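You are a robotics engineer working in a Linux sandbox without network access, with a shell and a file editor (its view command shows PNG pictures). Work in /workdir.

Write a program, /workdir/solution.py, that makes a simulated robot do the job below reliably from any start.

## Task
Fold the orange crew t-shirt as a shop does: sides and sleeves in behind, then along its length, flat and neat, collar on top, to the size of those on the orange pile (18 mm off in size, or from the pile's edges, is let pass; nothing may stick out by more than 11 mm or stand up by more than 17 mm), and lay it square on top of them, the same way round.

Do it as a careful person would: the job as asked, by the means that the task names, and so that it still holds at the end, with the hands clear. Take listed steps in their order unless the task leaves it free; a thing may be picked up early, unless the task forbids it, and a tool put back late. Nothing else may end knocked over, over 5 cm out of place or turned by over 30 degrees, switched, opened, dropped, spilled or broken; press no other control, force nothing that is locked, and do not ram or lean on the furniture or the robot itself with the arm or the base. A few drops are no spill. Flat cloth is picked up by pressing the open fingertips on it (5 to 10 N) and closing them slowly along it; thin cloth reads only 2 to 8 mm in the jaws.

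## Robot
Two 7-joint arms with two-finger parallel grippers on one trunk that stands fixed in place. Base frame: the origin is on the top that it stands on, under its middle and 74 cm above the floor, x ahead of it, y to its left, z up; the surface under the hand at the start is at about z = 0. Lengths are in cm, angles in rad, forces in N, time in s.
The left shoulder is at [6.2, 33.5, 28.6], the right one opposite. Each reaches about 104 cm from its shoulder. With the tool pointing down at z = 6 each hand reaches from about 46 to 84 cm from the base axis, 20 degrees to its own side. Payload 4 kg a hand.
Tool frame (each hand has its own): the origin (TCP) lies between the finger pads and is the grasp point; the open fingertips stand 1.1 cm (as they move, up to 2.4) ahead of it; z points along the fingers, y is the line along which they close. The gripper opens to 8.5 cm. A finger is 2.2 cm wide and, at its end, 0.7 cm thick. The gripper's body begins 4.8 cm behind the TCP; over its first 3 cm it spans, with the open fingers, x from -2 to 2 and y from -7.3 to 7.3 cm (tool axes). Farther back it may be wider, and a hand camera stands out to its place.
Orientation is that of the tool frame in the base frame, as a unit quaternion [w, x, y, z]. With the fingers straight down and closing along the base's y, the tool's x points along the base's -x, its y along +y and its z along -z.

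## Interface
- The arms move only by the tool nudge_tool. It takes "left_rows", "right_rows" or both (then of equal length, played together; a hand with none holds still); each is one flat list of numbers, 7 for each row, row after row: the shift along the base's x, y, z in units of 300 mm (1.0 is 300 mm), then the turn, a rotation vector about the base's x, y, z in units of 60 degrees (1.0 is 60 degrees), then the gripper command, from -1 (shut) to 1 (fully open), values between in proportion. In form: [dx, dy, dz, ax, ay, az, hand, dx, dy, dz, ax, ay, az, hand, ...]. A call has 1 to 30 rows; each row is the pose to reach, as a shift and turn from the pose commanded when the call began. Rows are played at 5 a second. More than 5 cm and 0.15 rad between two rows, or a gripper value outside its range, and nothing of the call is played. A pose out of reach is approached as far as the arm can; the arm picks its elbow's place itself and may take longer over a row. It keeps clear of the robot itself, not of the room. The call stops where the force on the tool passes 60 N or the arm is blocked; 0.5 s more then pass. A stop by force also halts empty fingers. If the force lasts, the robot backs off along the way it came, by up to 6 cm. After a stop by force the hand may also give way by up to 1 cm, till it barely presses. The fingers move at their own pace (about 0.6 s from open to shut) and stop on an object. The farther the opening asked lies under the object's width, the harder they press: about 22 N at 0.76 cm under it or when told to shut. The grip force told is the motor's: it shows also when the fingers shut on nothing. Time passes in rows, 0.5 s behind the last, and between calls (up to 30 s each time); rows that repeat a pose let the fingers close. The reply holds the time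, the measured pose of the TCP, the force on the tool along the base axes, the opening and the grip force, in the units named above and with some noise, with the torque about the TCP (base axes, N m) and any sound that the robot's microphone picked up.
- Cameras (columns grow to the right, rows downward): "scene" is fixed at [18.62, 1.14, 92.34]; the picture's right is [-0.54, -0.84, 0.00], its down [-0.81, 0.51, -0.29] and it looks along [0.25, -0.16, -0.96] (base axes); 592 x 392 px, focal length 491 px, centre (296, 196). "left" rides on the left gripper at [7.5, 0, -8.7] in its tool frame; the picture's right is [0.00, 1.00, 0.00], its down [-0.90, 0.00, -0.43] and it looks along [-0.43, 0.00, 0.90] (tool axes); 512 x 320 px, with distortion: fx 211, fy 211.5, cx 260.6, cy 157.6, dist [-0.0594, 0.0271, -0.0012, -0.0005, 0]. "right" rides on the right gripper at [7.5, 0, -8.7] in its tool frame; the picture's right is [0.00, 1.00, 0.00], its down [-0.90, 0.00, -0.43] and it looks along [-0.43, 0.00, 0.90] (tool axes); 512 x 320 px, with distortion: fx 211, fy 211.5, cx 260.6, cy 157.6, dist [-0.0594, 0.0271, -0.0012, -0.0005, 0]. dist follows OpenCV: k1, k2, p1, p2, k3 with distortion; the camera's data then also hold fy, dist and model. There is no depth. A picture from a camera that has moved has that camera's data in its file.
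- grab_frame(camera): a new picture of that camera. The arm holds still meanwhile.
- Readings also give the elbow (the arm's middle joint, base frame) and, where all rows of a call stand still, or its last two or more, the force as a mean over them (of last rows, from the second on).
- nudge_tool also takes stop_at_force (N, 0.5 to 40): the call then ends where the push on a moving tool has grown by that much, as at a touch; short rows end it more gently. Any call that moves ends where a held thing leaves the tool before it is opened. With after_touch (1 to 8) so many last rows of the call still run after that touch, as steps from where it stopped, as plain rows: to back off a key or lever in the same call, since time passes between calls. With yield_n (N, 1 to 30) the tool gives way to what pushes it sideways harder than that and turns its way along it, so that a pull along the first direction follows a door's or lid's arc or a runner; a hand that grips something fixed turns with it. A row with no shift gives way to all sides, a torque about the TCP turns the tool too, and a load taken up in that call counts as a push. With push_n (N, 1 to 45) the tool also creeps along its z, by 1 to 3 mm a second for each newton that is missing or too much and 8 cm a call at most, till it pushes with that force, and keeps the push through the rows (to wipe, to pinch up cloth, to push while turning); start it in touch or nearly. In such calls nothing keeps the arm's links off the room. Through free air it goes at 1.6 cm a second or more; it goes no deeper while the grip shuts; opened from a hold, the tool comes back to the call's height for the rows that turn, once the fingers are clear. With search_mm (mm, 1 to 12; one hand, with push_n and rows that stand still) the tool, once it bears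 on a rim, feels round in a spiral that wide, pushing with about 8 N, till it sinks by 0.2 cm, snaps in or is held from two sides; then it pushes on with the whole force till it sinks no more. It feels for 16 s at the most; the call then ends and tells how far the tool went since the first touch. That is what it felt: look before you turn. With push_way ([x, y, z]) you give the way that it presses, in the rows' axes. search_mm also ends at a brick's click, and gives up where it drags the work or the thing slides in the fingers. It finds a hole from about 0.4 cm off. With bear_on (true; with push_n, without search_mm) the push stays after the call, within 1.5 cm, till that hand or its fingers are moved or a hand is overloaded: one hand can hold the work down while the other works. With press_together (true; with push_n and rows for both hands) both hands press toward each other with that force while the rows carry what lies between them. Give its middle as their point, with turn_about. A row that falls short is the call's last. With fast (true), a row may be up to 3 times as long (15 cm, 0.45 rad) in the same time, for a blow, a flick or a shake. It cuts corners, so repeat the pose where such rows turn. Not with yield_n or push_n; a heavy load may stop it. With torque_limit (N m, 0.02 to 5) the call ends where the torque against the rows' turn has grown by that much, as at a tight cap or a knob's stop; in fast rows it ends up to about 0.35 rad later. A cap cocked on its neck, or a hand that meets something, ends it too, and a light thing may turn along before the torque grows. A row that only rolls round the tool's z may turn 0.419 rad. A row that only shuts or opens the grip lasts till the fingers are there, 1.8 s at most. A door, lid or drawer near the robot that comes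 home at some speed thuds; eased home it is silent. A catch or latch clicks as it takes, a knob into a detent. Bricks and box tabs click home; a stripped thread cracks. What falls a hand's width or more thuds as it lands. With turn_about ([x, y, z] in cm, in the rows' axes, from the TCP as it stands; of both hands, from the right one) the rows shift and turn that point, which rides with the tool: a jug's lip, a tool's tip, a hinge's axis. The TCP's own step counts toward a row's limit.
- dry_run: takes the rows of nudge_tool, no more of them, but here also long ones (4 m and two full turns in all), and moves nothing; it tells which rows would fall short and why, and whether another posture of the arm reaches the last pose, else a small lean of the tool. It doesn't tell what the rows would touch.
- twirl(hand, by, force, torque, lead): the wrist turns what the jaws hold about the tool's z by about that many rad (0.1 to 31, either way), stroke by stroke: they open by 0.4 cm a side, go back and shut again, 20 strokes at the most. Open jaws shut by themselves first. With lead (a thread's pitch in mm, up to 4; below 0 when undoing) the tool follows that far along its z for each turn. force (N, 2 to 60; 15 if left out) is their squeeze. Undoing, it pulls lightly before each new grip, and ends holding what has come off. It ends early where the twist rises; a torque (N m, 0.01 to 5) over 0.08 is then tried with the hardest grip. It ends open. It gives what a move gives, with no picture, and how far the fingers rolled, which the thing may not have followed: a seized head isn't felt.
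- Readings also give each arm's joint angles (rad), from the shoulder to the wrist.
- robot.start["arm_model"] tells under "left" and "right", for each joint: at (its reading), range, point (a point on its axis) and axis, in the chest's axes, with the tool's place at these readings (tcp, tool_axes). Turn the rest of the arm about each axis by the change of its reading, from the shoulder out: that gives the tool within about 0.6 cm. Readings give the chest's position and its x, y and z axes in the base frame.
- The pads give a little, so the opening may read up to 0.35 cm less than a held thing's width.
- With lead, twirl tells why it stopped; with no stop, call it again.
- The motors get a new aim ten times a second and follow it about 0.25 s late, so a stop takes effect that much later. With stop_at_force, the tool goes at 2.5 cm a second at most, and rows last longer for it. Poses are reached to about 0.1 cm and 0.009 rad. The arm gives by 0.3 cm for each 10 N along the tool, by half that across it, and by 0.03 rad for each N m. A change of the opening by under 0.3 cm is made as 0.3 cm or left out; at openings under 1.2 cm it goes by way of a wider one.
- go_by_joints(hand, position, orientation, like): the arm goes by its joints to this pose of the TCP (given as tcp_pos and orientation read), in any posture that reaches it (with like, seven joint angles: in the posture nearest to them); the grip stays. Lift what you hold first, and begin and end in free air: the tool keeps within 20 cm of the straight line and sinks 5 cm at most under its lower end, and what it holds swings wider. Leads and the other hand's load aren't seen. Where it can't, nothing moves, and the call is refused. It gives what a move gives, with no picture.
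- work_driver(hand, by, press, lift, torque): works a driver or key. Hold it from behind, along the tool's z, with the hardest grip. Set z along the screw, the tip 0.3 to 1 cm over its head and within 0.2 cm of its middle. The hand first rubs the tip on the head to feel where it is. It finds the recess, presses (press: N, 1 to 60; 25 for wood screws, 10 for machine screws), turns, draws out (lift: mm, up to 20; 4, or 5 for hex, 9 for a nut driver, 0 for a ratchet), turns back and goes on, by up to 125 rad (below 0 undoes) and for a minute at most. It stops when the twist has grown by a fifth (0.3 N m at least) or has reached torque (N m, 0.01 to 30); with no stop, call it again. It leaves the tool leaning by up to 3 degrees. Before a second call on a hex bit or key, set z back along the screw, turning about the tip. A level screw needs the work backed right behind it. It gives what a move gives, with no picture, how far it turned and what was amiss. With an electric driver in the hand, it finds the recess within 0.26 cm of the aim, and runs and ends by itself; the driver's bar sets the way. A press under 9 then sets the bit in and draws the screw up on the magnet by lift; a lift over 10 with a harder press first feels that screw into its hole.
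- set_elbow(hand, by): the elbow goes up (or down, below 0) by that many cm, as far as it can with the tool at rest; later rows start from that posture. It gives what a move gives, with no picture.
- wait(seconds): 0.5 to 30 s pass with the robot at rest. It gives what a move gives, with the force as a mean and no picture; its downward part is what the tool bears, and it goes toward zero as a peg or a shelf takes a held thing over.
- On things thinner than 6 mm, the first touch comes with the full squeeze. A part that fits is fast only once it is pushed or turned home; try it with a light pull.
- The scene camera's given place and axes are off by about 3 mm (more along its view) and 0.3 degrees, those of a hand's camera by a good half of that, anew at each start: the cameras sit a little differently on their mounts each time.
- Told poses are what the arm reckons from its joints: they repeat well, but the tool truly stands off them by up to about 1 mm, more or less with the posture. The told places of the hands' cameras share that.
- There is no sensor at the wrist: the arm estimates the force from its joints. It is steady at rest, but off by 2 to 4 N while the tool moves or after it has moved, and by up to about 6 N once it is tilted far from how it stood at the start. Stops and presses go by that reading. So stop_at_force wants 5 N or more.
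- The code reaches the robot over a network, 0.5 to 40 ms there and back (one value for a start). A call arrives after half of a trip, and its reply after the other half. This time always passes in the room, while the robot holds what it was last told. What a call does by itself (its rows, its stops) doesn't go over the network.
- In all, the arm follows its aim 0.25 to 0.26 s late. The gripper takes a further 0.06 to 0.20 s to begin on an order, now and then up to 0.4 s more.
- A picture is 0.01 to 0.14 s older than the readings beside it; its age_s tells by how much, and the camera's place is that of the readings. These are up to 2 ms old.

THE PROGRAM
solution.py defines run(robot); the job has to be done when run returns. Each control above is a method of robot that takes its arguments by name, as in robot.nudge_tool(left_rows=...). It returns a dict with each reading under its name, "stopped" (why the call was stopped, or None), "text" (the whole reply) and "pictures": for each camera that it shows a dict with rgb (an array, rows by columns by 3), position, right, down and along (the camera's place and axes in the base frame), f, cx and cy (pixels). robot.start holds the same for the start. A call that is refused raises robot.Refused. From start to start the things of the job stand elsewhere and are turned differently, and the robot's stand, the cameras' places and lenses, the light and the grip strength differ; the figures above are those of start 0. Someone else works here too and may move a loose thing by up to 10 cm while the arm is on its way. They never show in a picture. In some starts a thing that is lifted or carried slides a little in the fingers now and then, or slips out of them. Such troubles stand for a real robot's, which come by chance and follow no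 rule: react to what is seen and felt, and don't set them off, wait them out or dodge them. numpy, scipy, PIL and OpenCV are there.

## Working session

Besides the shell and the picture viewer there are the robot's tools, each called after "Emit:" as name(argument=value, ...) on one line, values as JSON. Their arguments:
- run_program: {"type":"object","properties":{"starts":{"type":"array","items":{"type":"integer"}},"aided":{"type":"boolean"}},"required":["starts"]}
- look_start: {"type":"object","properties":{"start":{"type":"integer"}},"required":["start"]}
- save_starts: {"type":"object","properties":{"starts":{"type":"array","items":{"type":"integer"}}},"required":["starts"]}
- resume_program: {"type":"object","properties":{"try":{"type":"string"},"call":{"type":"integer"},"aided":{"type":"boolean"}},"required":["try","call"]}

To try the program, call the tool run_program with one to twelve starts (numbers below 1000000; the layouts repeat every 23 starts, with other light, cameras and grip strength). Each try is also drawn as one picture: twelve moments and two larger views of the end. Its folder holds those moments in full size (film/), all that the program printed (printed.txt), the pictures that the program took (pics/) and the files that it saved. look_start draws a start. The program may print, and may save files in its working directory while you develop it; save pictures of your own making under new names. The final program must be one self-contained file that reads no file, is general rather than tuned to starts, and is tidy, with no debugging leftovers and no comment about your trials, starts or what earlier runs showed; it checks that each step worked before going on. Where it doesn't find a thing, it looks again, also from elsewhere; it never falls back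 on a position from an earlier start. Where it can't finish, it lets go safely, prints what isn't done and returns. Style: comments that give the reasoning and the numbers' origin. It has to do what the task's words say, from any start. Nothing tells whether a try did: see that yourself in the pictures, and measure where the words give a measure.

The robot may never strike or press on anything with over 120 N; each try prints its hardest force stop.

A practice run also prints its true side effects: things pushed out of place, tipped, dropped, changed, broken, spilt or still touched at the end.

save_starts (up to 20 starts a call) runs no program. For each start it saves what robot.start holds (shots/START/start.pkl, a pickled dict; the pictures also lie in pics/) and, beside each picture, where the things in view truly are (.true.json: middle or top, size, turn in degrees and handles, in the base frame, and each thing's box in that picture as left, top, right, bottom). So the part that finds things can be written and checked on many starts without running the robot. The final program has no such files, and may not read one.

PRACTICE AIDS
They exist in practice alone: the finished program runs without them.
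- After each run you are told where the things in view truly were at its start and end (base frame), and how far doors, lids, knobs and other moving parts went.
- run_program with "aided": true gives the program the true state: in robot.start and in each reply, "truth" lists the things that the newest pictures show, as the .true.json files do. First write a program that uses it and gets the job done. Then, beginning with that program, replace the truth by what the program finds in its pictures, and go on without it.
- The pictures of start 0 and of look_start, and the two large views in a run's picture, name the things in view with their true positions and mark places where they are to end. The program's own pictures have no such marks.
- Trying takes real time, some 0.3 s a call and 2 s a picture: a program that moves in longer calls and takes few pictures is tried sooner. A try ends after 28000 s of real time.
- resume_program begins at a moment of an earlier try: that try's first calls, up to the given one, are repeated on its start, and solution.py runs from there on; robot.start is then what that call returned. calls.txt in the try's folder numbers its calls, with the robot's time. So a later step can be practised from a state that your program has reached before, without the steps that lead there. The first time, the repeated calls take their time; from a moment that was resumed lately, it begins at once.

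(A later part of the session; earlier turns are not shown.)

View /workdir/dev/v.png

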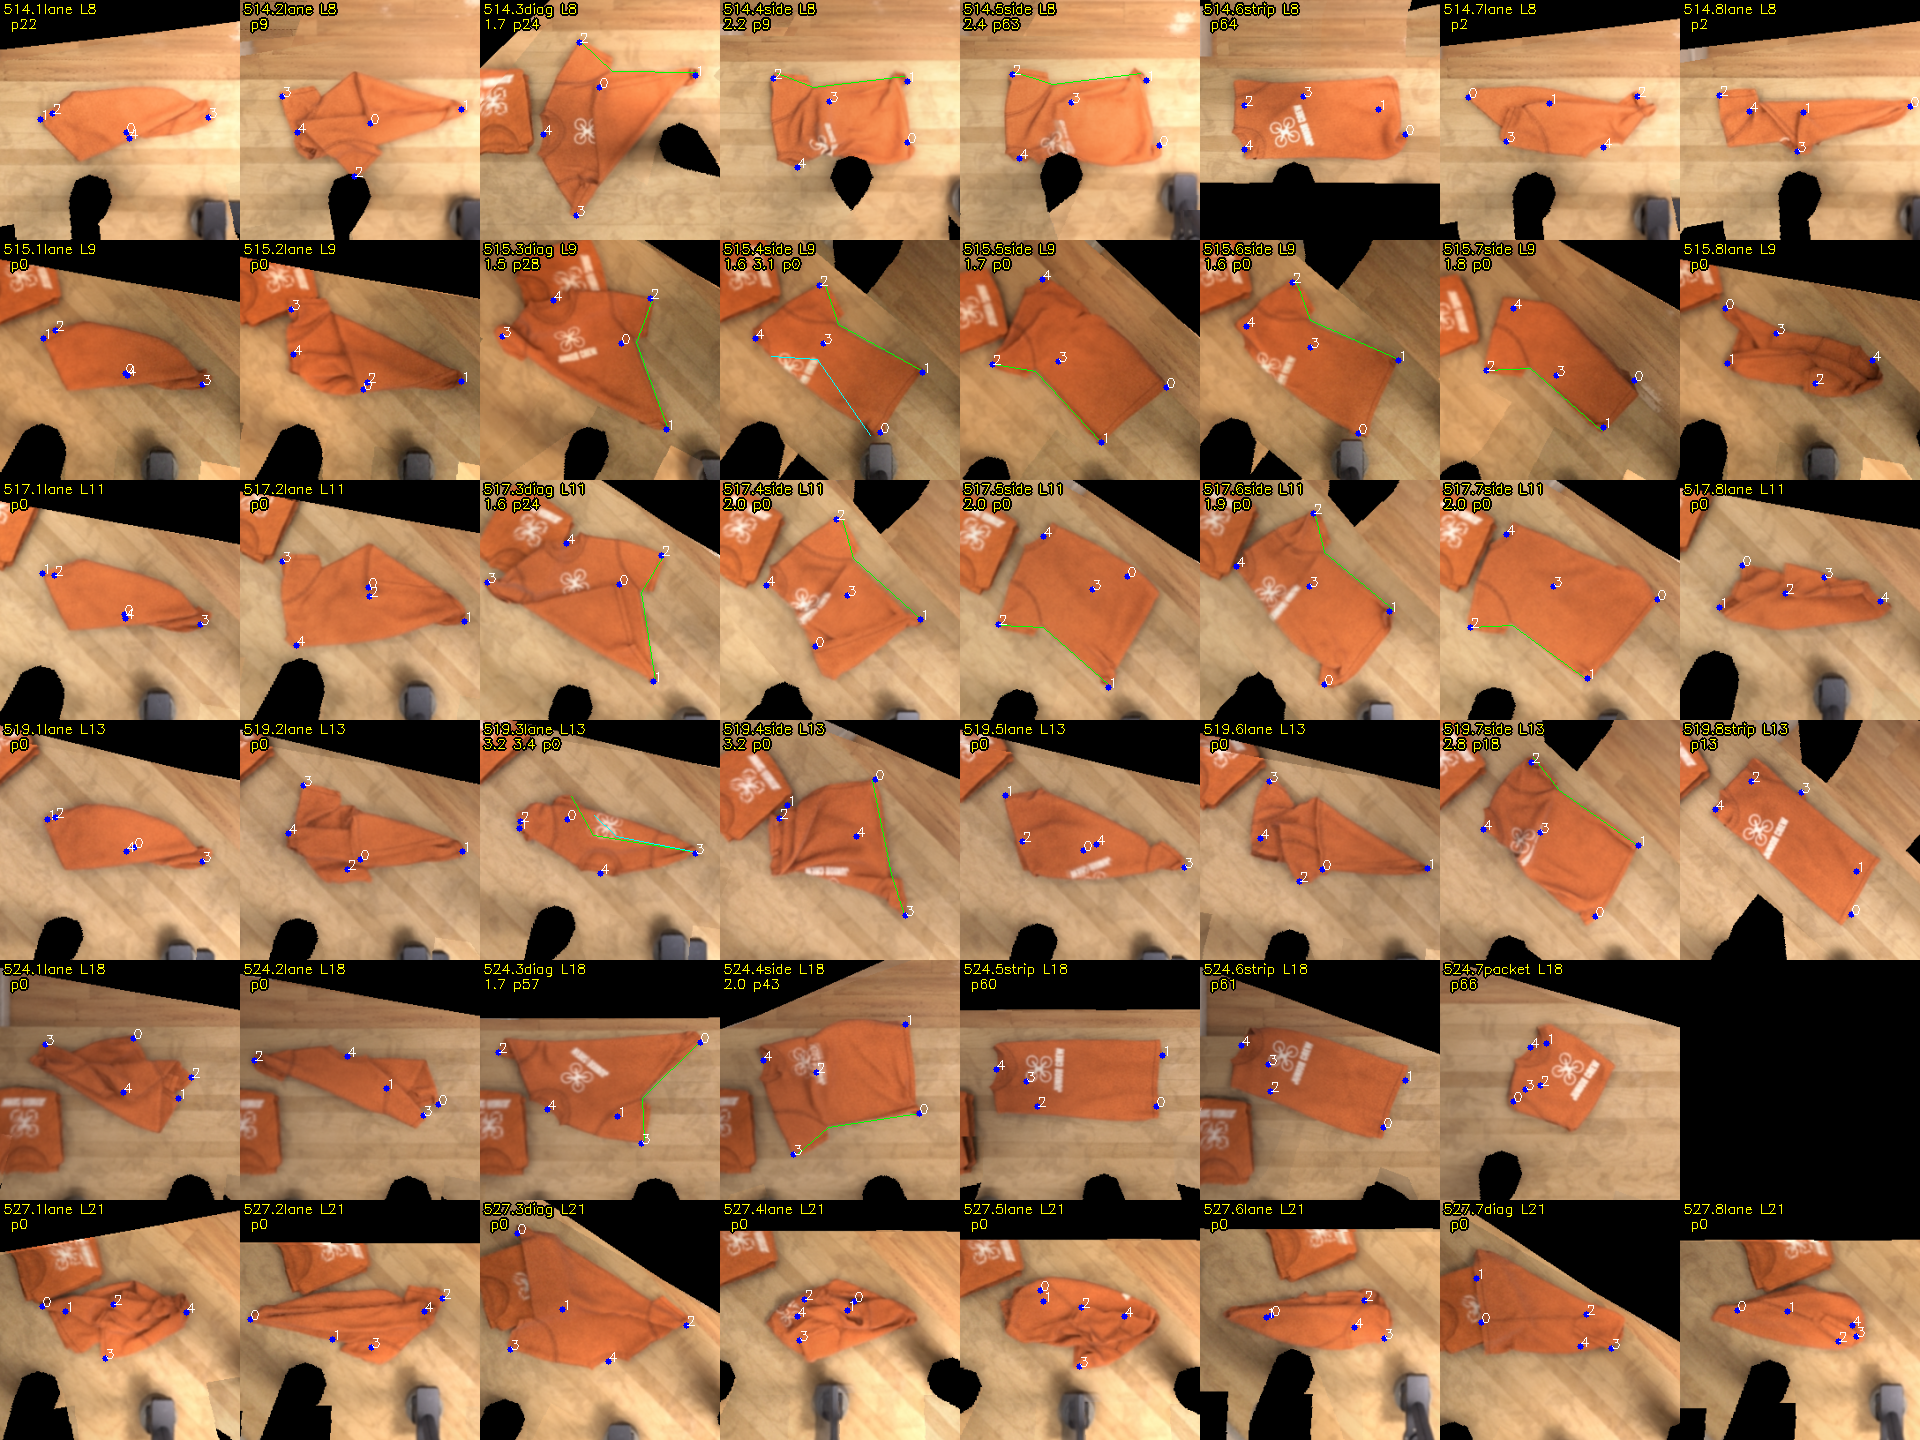

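```bash
cd /workdir && wc -l src/*.py dev/*.py && cat src/a_base.py src/b_rig.py
```

```text
   244 src/a_base.py
   323 src/b_rig.py
   161 src/c_see.py
   197 src/d_bench.py
   143 src/e_shirt.py
   445 src/f_hands.py
   323 src/g_job.py
    19 dev/cmp.py
    26 dev/data.py
    55 dev/dbg.py
    53 dev/dbg2.py
     5 dev/ed.py
    77 dev/exp0.py
    89 dev/exp1.py
    56 dev/exp10.py
    16 dev/exp11.py
    40 dev/exp2.py
    19 dev/exp3.py
    18 dev/exp4.py
    32 dev/exp5.py
    28 dev/exp6.py
    22 dev/exp7.py
    81 dev/exp8.py
    38 dev/exp9.py
     8 dev/films.py
    23 dev/geo.py
    19 dev/hooks.py
    26 dev/kin.py
    21 dev/lay.py
    78 dev/lib.py
    20 dev/maps.py
    35 dev/mock.py
     5 dev/mockres.py
    18 dev/pk.py
     8 dev/plans.py
    16 dev/reach.py
    11 dev/rows.py
    10 dev/setup.py
    18 dev/sheet.py
    53 dev/sim.py
    31 dev/st.py
    16 dev/t1.py
    15 dev/t10.py
    37 dev/t11.py
    25 dev/t12.py
     5 dev/t13.py
    22 dev/t14.py
     6 dev/t15.py
    14 dev/t16.py
    16 dev/t17.py
    17 dev/t2.py
    10 dev/t3.py
    20 dev/t4.py
    12 dev/t5.py
     8 dev/t6.py
    33 dev/t7.py
    10 dev/t8.py
    19 dev/t9.py
    15 dev/tops.py
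    12 dev/tt.py
  3222 total
import itertools

import cv2
import numpy as np
from scipy import ndimage, optimize
from scipy.spatial.transform import Rotation

HANDS = ("left", "right")
OTHER = {"left": "right", "right": "left"}
UP = np.array([0.0, 0.0, 1.0])
OPEN = 8.5                      # the gripper's full opening


class Trouble(Exception):
    """A step did not work; the shirt is looked at anew."""


# ------------------------------------------------------------------ geometry

def unit(v):
    v = np.asarray(v, float)
    return v / np.maximum(np.linalg.norm(v, axis=-1, keepdims=True), 1e-9)


def norm(v):
    return np.linalg.norm(v, axis=-1)


def dot(a, b):
    return (a * b).sum(-1)


def at(xy, z=0.0):
    """The point over xy at the height z."""
    return np.array([xy[0], xy[1], z], float)


def heading(degrees):
    return np.stack([np.cos(np.radians(degrees)), np.sin(np.radians(degrees))], -1)


def bearing(v):
    return np.degrees(np.arctan2(v[..., 1], v[..., 0]))


def left_of(v):
    return np.stack([-v[..., 1], v[..., 0]], -1)


def wrap(degrees):
    return (degrees + 180.0) % 360.0 - 180.0


def short(value, wanted):
    """By how much a value falls short of the one wanted."""
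    return np.maximum(wanted - value, 0.0)


def turned(v, degrees):
    c, s = heading(degrees)
    return np.asarray(v, float) @ np.array([[c, s], [-s, c]])


class Frame:
    """An origin on the top and two directions; as arrays, many frames at once."""

    def __init__(self, origin, first, second):
        self.origin, self.first, self.second = (np.array(v, float) for v in (origin, first, second))

    def __getitem__(self, i):
        return Frame(self.origin[i], self.first[i], self.second[i])

    def way(self, uv):
        """Directions in the frame as directions on the top."""
        uv = np.asarray(uv, float)
        first, second = (v if uv.ndim == 1 else v[..., None, :] for v in (self.first, self.second))
        return uv[..., :1] * first + uv[..., 1:] * second

    def world(self, uv):
        return self.way(uv) + (self.origin if np.ndim(uv) == 1 else self.origin[..., None, :])

    def local(self, xy):
        return np.stack([dot(xy - self.origin, v) for v in (self.first, self.second)], -1)

    def moved(self, pivot, shift, degrees):
        """This frame, shifted and turned about a point of its own."""
        first = heading(bearing(self.first) + degrees)
        second = left_of(first) * np.expand_dims(self.handedness(), -1)
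        return Frame(self.world(pivot) + shift - pivot[0] * first - pivot[1] * second, first, second)

    def handedness(self):
        return np.sign(dot(left_of(self.first), self.second))


def facing(xy, degrees):
    return Frame(xy, heading(degrees), heading(degrees + 90))


def spin(axis, degrees):
    return Rotation.from_rotvec(unit(axis) * np.radians(degrees)).as_matrix()


def turns(axis, angles):
    """Rotation matrices about one unit axis, for an array of angles in rad."""
    k = np.cross(np.eye(3), axis)
    a = np.asarray(angles, float)[..., None, None]
    return np.eye(3) + np.sin(a) * k + (1 - np.cos(a)) * (k @ k)


def turn_between(r0, r1):
    return Rotation.from_matrix(r1 @ np.swapaxes(r0, -1, -2)).as_rotvec()


def tool_down(closing, lean=(0.0, 0.0)):
    """The tool pointing down and closing along a level direction, then leaned:
    the fingers point toward `lean`, by as many degrees as that vector is long."""
    y = at(unit(closing))
    r = np.column_stack([np.cross(y, -UP), y, -UP])
    return spin(np.cross(at(lean), UP), norm(lean)) @ r if norm(lean) > 1e-6 else r


def fingertip(opening):
    """How far the fingertips stand ahead of the TCP. They swing on 5.7 cm links;
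    the arc is fitted to the given 1.1 cm (open) and 2.4 cm (shut)."""
    return 1.1 + 5.715 * (np.sqrt(1 - (opening / 11.43 - 0.103) ** 2) - 0.767)


def tips_at(point, r, opening):
    """The TCP that sets the fingertips (2.2 cm wide) down on a point."""
    return point - r[:, 2] * fingertip(opening) + UP * 1.1 * abs(r[2, 0])


# ---------------------------------------------------------------- kinematics

UPPER_ARM, FOREARM, WRIST_TO_TCP = 42.1, 31.45, 30.95      # from the arm model
CAMERA_PLACE = np.array([7.5, 0.0, -8.7])                   # in the tool frame
CAMERA_PITCH = 25.6             # degrees by which it looks in toward the fingers

# The hand as spheres in the tool frame (x, y, z, radius): fingers, knuckles,
# body, flange, hand camera, and the housing that stands out behind that.
HAND_SPHERES = np.array([
    [0, 1.6, 0.5, 1.6], [0, -1.6, 0.5, 1.6], [0, 3.8, -5.5, 3.0], [0, -3.8, -5.5, 3.0],
    [0, 0, -10.5, 4.3], [0, 0, -17, 4.5], [0, 0, -24, 4.5],
    [7.7, 0, -10, 2.8], [5.5, 2.3, -16.5, 3.0], [5.5, -2.3, -16.5, 3.0]])
ARM_RADII = np.array([5.2] * 4 + [5.2] * 4 + [5.8] + [4.6] * 3 + [5.2])
RADII = np.r_[ARM_RADII, HAND_SPHERES[:, 3]]
N_COLUMN, ELBOW = 4, 8          # the first spheres are the fixed column


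class Arm:
    """One arm's kinematics, for many postures at once (rows of seven angles)."""

    def __init__(self, start, hand):
        model = start["arm_model"][hand]
        chest = np.array(start["chest position"])
        self.reading = np.array(model["at"])
        self.low, self.high = np.array(model["range"]).T
        self.points = np.array(model["point"]) + chest
        self.axes = unit(model["axis"])
        self.tcp = np.array(model["tcp"]) + chest
        self.tool = Rotation.from_matrix(np.array(model["tool_axes"]).T).as_matrix()
        _, self.upright, points, axes = (v[0] for v in self.forward(np.zeros((1, 7))))
        self.shoulder = at(points[0], points[1, 2])
        # Upright, the joints' axes alternate between +-z and +-y.
        self.signs = np.sign(axes[:, 1] + axes[:, 2])

    def forward(self, q):
        """TCP, tool axes, and each joint's point and axis."""
        r, shift = np.tile(np.eye(3), (len(q), 1, 1)), np.zeros((len(q), 3))
        points, axes = [], []
        for i in range(7):
            points.append(r @ self.points[i] + shift)
            axes.append(r @ self.axes[i])
            r = r @ turns(self.axes[i], q[:, i] - self.reading[i])
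            shift = points[i] - r @ self.points[i]
        return r @ self.tcp + shift, r @ self.tool, np.stack(points, 1), np.stack(axes, 1)

    def follow(self, q, p, r, steps=2):
        """Least joint motion to a nearby pose: this is how the arm plays rows."""
        for _ in range(steps):
            tcp, tool, points, axes = self.forward(q)
            error = np.concatenate([(p - tcp) / 100, 0.3 * turn_between(tool, r)], 1)
            jac = np.concatenate([np.cross(axes, tcp[:, None] - points) / 100, 0.3 * axes], 2)
            damped = np.swapaxes(jac, 1, 2) @ jac + 1e-4 * np.eye(6)
            q = q + (jac @ np.linalg.solve(damped, error[..., None]))[..., 0]
            q = np.clip(q, self.low, self.high)
        return q

    def postures(self, p, r, swivel):
        """Elbow-up postures for poses, the elbow swung by `swivel` rad about the
        line from the shoulder to the wrist."""
        def zyz(m):
            return (np.arctan2(m[:, 1, 2], m[:, 0, 2]), np.arccos(np.clip(m[:, 2, 2], -1, 1)),
                    np.arctan2(m[:, 2, 1], -m[:, 2, 0]))

        y = np.array([0.0, 1.0, 0.0])
        line = p - WRIST_TO_TCP * r[:, :, 2] - self.shoulder
        d = np.clip(norm(line), 15.0, UPPER_ARM + FOREARM - 0.1)
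        elbow = np.arccos((d ** 2 - UPPER_ARM ** 2 - FOREARM ** 2) / (2 * UPPER_ARM * FOREARM))
        raised = np.arctan2(FOREARM * np.sin(elbow), UPPER_ARM + FOREARM * np.cos(elbow))
        pitch = np.arccos(unit(line)[:, 2]) - raised
        upper = (Rotation.from_rotvec(unit(line) * swivel[:, None]).as_matrix()
                 @ turns(UP, np.arctan2(line[:, 1], line[:, 0])) @ turns(y, pitch))
        a, b, c = zyz(upper)
        back = np.abs(c) > np.pi / 2            # the same posture with less twist
        first = np.c_[a + np.pi * back, np.where(back, -b, b), c + np.pi * back]
        wrist = zyz(np.swapaxes(upper @ turns(y, elbow), 1, 2) @ r @ self.upright.T)
        q = np.c_[first, elbow, np.column_stack(wrist)] * self.signs
        return self.follow((q + np.pi) % (2 * np.pi) - np.pi, p, r, 3)

    def spheres(self, q):
        """Centres of the spheres (see RADII) that stand for the arm and hand."""
        tcp, tool, points, _ = self.forward(q)
        shoulder, elbow, wrist = points[:, 1], points[:, 3], points[:, 5]
        arm = [self.shoulder * [1, 1, f] + 0 * tcp for f in (0.1, 0.4, 0.7, 1.0)]
        arm += [shoulder + (elbow - shoulder) * f for f in (0.2, 0.4, 0.6, 0.8, 1.0)]
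        arm += [elbow + (wrist - elbow) * f for f in (0.25, 0.5, 0.75, 1.0)]
        hand = tcp[:, None] + HAND_SPHERES[:, :3] @ np.swapaxes(tool, 1, 2)
        return np.concatenate([np.stack(arm, 1), hand], 1)

    def outward(self, xy):
        return unit(np.asarray(xy)[:2] - self.shoulder[:2])

    def easy_lean(self, p, wish=(0.0, 0.0), way=None, limit=90.0):
        """The lean of the tool (a vector as in tool_down) nearest to `wish` with which
        the arm is at ease at p: elbow neither stretched nor shut nor behind the
        shoulder, wrist not bent to its stop. It departs from `wish` by `limit`
        degrees at most, along `way` (else toward or away from the shoulder)."""
        change = np.arange(-limit, limit + 1, 2.0)
        leans = wish + change[:, None] * (self.outward(p) if way is None else way)
        size = np.radians(norm(leans))
        pointing = np.c_[unit(leans) * np.sin(size)[:, None], -np.cos(size)]
        line = p - WRIST_TO_TCP * pointing - self.shoulder
        d = norm(line)
        elbow = np.arccos(np.clip((d ** 2 - UPPER_ARM ** 2 - FOREARM ** 2)
                                  / (2 * UPPER_ARM * FOREARM), -1, 1))
        out = unit(line[:, :2])
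        pitch = np.arctan2((line[:, :2] * self.outward(p)).sum(1), line[:, 2]) - np.arctan2(
            FOREARM * np.sin(elbow), UPPER_ARM + FOREARM * np.cos(elbow))
        forearm = np.c_[out * np.sin(pitch + elbow)[:, None], np.cos(pitch + elbow)]
        wrist = np.arccos(np.clip((forearm * pointing).sum(1), -1, 1))
        cost = (np.radians(np.abs(change)) + short(70, d) + short(d, 31)
                + 20 * short(1.8, wrist) + 5 * short(pitch, 0))
        return leans[np.argmin(cost)]


# -------------------------------------------------------------------- motion

ROW_SHIFT, ROW_TURN = 4.8, 0.14     # just under a row's limits (5 cm, 0.15 rad)
SWIVELS = np.array([0.0, 0.3, -0.3, 0.6, -0.6, 0.9, -0.9])


class Plan:
    """For each hand that takes part: its poses, the posture to begin in, and a note
    on which of its ways was picked. A plan for cloth also has the hands' holds, the
    frame that it ends in, and its kind."""
    holds = frame = kind = None

    def __init__(self, cost, poses, postures, notes):
        self.cost, self.poses, self.postures, self.notes = cost, poses, postures, notes

    def __len__(self):
        return len(next(iter(self.poses.values())))

    def leg(self, k):
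        return {h: poses[k] for h, poses in self.poses.items()}


class Rig:
    """The two arms: checks moves on the model, then plays them."""

    def __init__(self, robot):
        self.robot = robot
        self.reply = robot.start
        self.arms = {h: Arm(robot.start, h) for h in HANDS}
        self.walls = []             # (normal, offset): the room is where normal . xy < offset
        self.block = None           # the pile, while the hands are to keep off it
        self.aim = {h: self.pose(h) for h in HANDS}
        self.grip = {h: OPEN for h in HANDS}

    # Readings

    def pose(self, hand):
        w, x, y, z = self.reply[hand + "_orientation"]
        return np.array(self.reply[hand + "_tcp_pos"]), Rotation.from_quat([x, y, z, w]).as_matrix()

    def joints(self, hand):
        return np.array([self.reply[hand + "_joint angles"]])

    def spheres(self, hand):
        return self.arms[hand].spheres(self.joints(hand))

    def force(self, hand):
        return np.array(self.reply[hand + "_wrist_force"])

    def opening(self, hand):
        return self.reply[hand + "_opening"]

    # Checking moves. Costs under 1 are comfort; from 1 on a move is not made.

    def strain(self, hand, q, spheres):
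        """Cost of postures: joints near their stops, links near the walls, the top, the
        pile or the camera's mast, the hand near its own column."""
        arm = self.arms[hand]
        margin = np.minimum(q - arm.low, arm.high - q)
        cost = (short(margin, 0.2) / 0.15).max(1) ** 2
        moving, radii = spheres[:, N_COLUMN:], RADII[N_COLUMN:]
        for normal, offset in self.walls:
            gap = offset - moving[..., :2] @ normal - radii
            cost += (short(gap.min(1), 8.0) / 5.0) ** 2
        gap = spheres[:, len(ARM_RADII) + 4:, 2] - HAND_SPHERES[4:, 3]      # all but the fingers
        cost += (short(gap.min(1), 4.5) / 2.5) ** 2
        # The mast's foot stands on the base axis, 6 cm in radius and 15 cm high; its
        # pole rises 9 cm behind that.
        foot = norm(moving - np.clip(moving, [-9, 0, 0], [0, 0, 12])) - 6.0
        pole = norm(moving[..., :2] - (-9, 0)) - 4.0
        cost += (short((np.minimum(foot, pole) - radii).min(1), 4.0) / 3.0) ** 2
        if self.block:
            gap = np.hypot(short(0, self.block.distance(moving[..., :2])), short(self.block.top, moving[..., 2])) - radii
            cost += (short(gap.min(1), 3.0) / 2.5) ** 2
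        hand_part = spheres[:, len(ARM_RADII):]
        gap = (norm(hand_part[:, :, None] - spheres[:, None, :N_COLUMN + 2])
               - HAND_SPHERES[:, 3, None] - RADII[:N_COLUMN + 2])
        cost += (short(gap.min((1, 2)), 5.0) / 3.0) ** 2
        return cost

    @staticmethod
    def crowding(a, b):
        """Cost of the two arms' nearness; they are to stay 2 cm apart."""
        gap = norm(a[:, :, None] - b[:, None]) - RADII[:, None] - RADII
        return (short(gap.min((1, 2)), 7.0) / 5.0) ** 2

    def trial(self, hand, ways, start=None):
        """Play one hand's ways, each (price, poses, note), on the model, from every
        elbow place (or from the posture `start`). Returns the playable ones, best
        first, as (cost, way, first posture, spheres at each pose)."""
        if not ways:
            return []
        arm, swivels = self.arms[hand], SWIVELS if start is None else SWIVELS[:1]
        p, r = (np.repeat([[pose[i] for pose in way[1]] for way in ways], len(swivels), 0) for i in (0, 1))
        swivel = np.tile(swivels, len(ways))
        first = q = arm.postures(p[:, 0], r[:, 0], swivel) if start is None else np.repeat(start, len(p), 0)
        worst, track = np.zeros(len(p)), []
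        for k in range(p.shape[1]):
            j = max(k - 1, 0)
            shift, turn = p[:, k] - p[:, j], turn_between(r[:, j], r[:, k])
            # Steps of 15 cm or 0.5 rad are short enough for the linear model.
            parts = int(max(norm(shift).max() / 15, norm(turn).max() / 0.5)) + 1
            for f in np.arange(1, parts + 1) / parts:
                goal = p[:, j] + shift * f
                q = arm.follow(q, goal, Rotation.from_rotvec(turn * f).as_matrix() @ r[:, j], 3)
                spheres = arm.spheres(q)
                missed = short(0.3, norm(arm.forward(q)[0] - goal)) * 3
                worst = np.maximum(worst, self.strain(hand, q, spheres) + missed)
                if worst.min() >= 1:
                    return []
            track.append(spheres)
        cost = worst + 0.1 * swivel ** 2 + np.repeat([way[0] for way in ways], len(swivels))
        cost = np.where(worst < 1, cost + 0.02 * np.abs(first - self.joints(hand)).max(1), np.inf)
        rank = cost.reshape(len(ways), -1).argsort(1).argsort(1).ravel()    # of each way, the three best
        track = np.stack(track, 1)
        return [(cost[i], ways[i // len(swivels)], first[i], track[i])
                for i in np.argsort(cost) if worst[i] < 1 and rank[i] < 3]

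    def rehearse(self, ways, breadth=24):
        """The best plan from ways for one hand or both, or None."""
        tried = {}
        for h in ways:
            tried[h] = self.trial(h, ways[h])[:breadth]
            if not tried[h]:
                return None
        best, least = None, np.inf
        for picks in itertools.product(*tried.values()):
            cost = sum(pick[0] for pick in picks)
            if cost < least and len(picks) == 2:
                near = self.crowding(picks[0][3], picks[1][3]).max()
                cost += near if near < 1 else np.inf
            if cost < least:
                best, least = dict(zip(ways, picks)), cost
        if best is None:
            return None
        return Plan(least, {h: v[1][1] for h, v in best.items()}, {h: v[2] for h, v in best.items()},
                    {h: v[1][2] for h, v in best.items()})

    def choose(self, prices, build, traits=None, tries=100):
        """Rehearse candidates, the cheapest first; build(i) gives one's ways. Those whose
        traits are like a tried one's are put back. Returns the index and the plan of the best."""
        found, order = None, np.array(prices, float)
        while tries > 0 and order.min() < (found[1].cost - 0.05 if found else 12.0):
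            i = order.argmin()
            order[i], tries = np.inf, tries - 1
            if traits is not None:
                order += 0.15 * (norm(traits - traits[i]) < 1)
            plan = self.rehearse(build(i))
            if plan:
                plan.cost += prices[i]
                if found is None or plan.cost < found[1].cost:
                    found = (i, plan)
                if plan.cost < prices[i] + 3:
                    tries = min(tries, 20)
        if found is None:
            raise Trouble("the arms do not reach")
        return found

    def reach(self, hand, xy, way=None, z=2.0, wish=0.0, limit=36.0):
        """A rough price for a hand at xy, z. Its wrist should be 31 to 69 cm from the
        shoulder; for that the tool may lean along `way` (else as it likes), best by
        `wish` degrees. The columns and the mast's foot want 18 cm."""
        shoulder = self.arms[hand].shoulder
        line = xy - shoulder[:2]
        ahead = norm(line) if way is None else dot(line, way)
        lean = np.linspace(-limit, limit, 13)
        back, up = WRIST_TO_TCP * heading(lean).T[::-1]
        d = np.sqrt(dot(line, line)[..., None] - 2 * ahead[..., None] * back + back ** 2 + (z + up - shoulder[2]) ** 2)
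        price = (short(d, 31) / 4) ** 2 + (short(69, d) / 3.5) ** 2 + ((lean - wish) / 70) ** 2
        return (price.min(-1) + (short(norm(line), 18) / 6) ** 2 + (short(np.hypot(norm(xy), z), 19) / 6) ** 2
                + (short(norm(xy - self.arms[OTHER[hand]].shoulder[:2]), 18) / 4) ** 2)

    def tangle(self, places):
        """A rough price for both hands at once: seen from above, the arms should stay
        20 cm apart and not cross."""
        gaps, crossed = [], True
        for hand, side in zip(HANDS, (1, -1)):
            own, other = (places[h] - self.arms[hand].shoulder[:2] for h in (hand, OTHER[hand]))
            gaps.append(norm(other - own * np.clip(dot(other, own) / dot(own, own), 0, 1)[..., None]))
            crossed = crossed & (side * dot(other, left_of(own)) > 0)
        return (short(np.minimum(*gaps) * np.where(crossed, -1, 1), 20) / 13) ** 2

    # Playing moves

    def play(self, *legs, **options):
        """Straight legs, one after the other. A leg maps a hand to (place, axes,
        opening), where None or nothing keeps a value; "step" shortens its rows and
        "rows" is their least number. Returns why the arms stopped early, or None."""
        hands = [h for h in HANDS if any(h in leg for leg in legs)]
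        now = {h: (*self.aim[h], self.grip[h]) for h in hands}
        path = []
        for leg in legs:
            new = {h: tuple(old if value is None else value for value, old
                            in zip((*leg.get(h, ()), None, None, None), now[h])) for h in hands}
            turn = {h: turn_between(now[h][1], new[h][1]) for h in hands}
            size = 3 if options.get("fast") else 1
            n = max(max(norm(new[h][0] - now[h][0]) / leg.get("step", ROW_SHIFT * size),
                        norm(turn[h]) / (ROW_TURN * size)) for h in hands)
            n = max(int(np.ceil(n)), leg.get("rows", 1))
            for f in np.arange(1, n + 1) / n:
                path.append({h: (now[h][0] + (new[h][0] - now[h][0]) * f,
                                 Rotation.from_rotvec(turn[h] * f).as_matrix() @ now[h][1],
                                 now[h][2] + (new[h][2] - now[h][2]) * f) for h in hands})
            now = new
        for i in range(0, len(path), 30):
            part = path[i:i + 30]
            rows = {h + "_rows": [float(v) for p, r, w in (row[h] for row in part) for v in (
                *((p - self.aim[h][0]) / 30), *(turn_between(self.aim[h][1], r) / (np.pi / 3)),
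                np.clip(2 * w / OPEN - 1, -1, 1))] for h in hands}
            self.reply = self.robot.nudge_tool(**rows, **options)
            stopped = self.reply["stopped"]
            for h in hands:
                p, r, self.grip[h] = part[-1][h]
                self.aim[h] = (p, r)
                if norm(self.pose(h)[0] - p) > 2.0 or norm(turn_between(self.pose(h)[1], r)) > 0.12:
                    stopped = stopped or "the pose was not reached"
            if stopped:
                self.aim = {h: self.pose(h) for h in HANDS}
                return stopped
        return None

    def withdraw(self, *legs):
        """Move hands that are meant to be empty: cloth leaving them is no fault."""
        for leg in legs:
            stopped = self.play(leg)
            if stopped and "left the tool" in stopped:
                stopped = self.play(leg)
            if stopped:
                raise Trouble(stopped)

    def move(self, *legs, **options):
        stopped = self.play(*legs, **options)
        if stopped:
            raise Trouble(stopped)

    def swing(self, hand, q):
        """Take an empty hand to a posture by its joints."""
        p, r = (v[0] for v in self.arms[hand].forward(q[None])[:2])
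        x, y, z, w = Rotation.from_matrix(r).as_quat()
        try:
            self.reply = self.robot.go_by_joints(
                hand=hand, position=p.tolist(), orientation=[w, x, y, z], like=q.tolist())
        except self.robot.Refused as why:
            raise Trouble(str(why))
        self.aim[hand] = (p, r)
        if self.reply["stopped"] or norm(self.pose(hand)[0] - p) > 1.5:
            self.aim[hand] = self.pose(hand)
            raise Trouble(self.reply["stopped"] or "the posture was not reached")

    def way_cost(self, hand, q0, q1, other):
        """Cost of the joints' straight way past the other arm's spheres."""
        q = q0 + (q1 - q0) * np.linspace(0, 1, 13)[1:, None]
        spheres = self.arms[hand].spheres(q)
        low = short((spheres[:, N_COLUMN:, 2] - RADII[N_COLUMN:]).min(1), 6.0) / 2
        return (self.strain(hand, q, spheres) + self.crowding(spheres, other) + low).max()

    def rests(self, hand):
        """Postures in which a hand is out of the way, on its own side."""
        arm = self.arms[hand]
        side = np.sign(arm.shoulder[1])
        poses = []
        for azimuth, height in itertools.product((0, 20, -15, 45, 70), (35, 50)):
            out = heading(side * azimuth)
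            p = at(arm.shoulder[:2] + 42 * out, height)
            poses.append((p, tool_down(-left_of(out), arm.easy_lean(p))))
        p, r = (np.array(v) for v in zip(*poses))
        return arm.postures(p, r, np.zeros(len(p)))

    def take_up(self, postures):
        """Bring the empty hands into postures, one after the other and if need be
        by way of a rest, so that neither meets the other."""
        now = {h: self.joints(h)[0] for h in HANDS}
        routes = [[(h, postures[h]) for h in order] for order in itertools.permutations(postures)]
        routes += [[(h, q)] + route for route in list(routes) for h in HANDS for q in self.rests(h)]

        def cost(route):
            q, total = dict(now), 0.05 * len(route)
            for h, goal in route:
                total += self.way_cost(h, q[h], goal, self.arms[OTHER[h]].spheres(q[OTHER[h]][None]))
                q[h] = goal
            return total

        direct = min(routes[:len(postures)], key=cost)
        for h, goal in direct if cost(direct) < 0.6 else min(routes, key=cost):
            if np.abs(goal - self.joints(h)[0]).max() > 0.01:
                self.swing(h, goal)

    def make_room(self, hand, q, poses):
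        """A posture for the other hand that is clear of this one's coming poses."""
        arm, track = self.arms[hand], [q[None]]
        for (p0, r0), (p1, r1) in zip(poses, poses[1:]):
            for f in (0.25, 0.5, 0.75, 1.0):
                r = Rotation.from_rotvec(turn_between(r0, r1) * f).as_matrix() @ r0
                track.append(arm.follow(track[-1], (p0 + (p1 - p0) * f)[None], r[None], 3))
        swept = arm.spheres(np.concatenate(track))
        other = OTHER[hand]
        options = np.concatenate([self.joints(other), self.rests(other)])
        spheres = self.arms[other].spheres(options)
        cost = [self.crowding(swept, s[None]).max() for s in spheres]
        cost = cost + self.strain(other, options, spheres) + 0.002 * np.arange(len(options))
        return options[np.argmin(cost)]

    def begin(self, plan):
        """Take up a plan's first poses; a hand without a part makes room."""
        postures = dict(plan.postures)
        if len(postures) == 1:
            (hand, poses), = plan.poses.items()
            postures[OTHER[hand]] = self.make_room(hand, postures[hand], poses)
        self.take_up(postures)

    def raise_elbows(self):
        """An elbow that is swung far out may be near a wall; straight up it is not."""
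        for h, arm in self.arms.items():
            p, r = self.pose(h)
            top = arm.spheres(arm.postures(p[None], r[None], np.zeros(1)))[0, ELBOW, 2]
            if top - self.reply[h + "_elbow"][2] > 3:
                self.reply = self.robot.set_elbow(hand=h, by=float(top - self.reply[h + "_elbow"][2] - 1))

    def picture(self, camera):
        pic = dict(self.robot.grab_frame(camera=camera)["pictures"][camera])
        return Picture(pic, camera, {h: self.spheres(h)[0] for h in HANDS})
```

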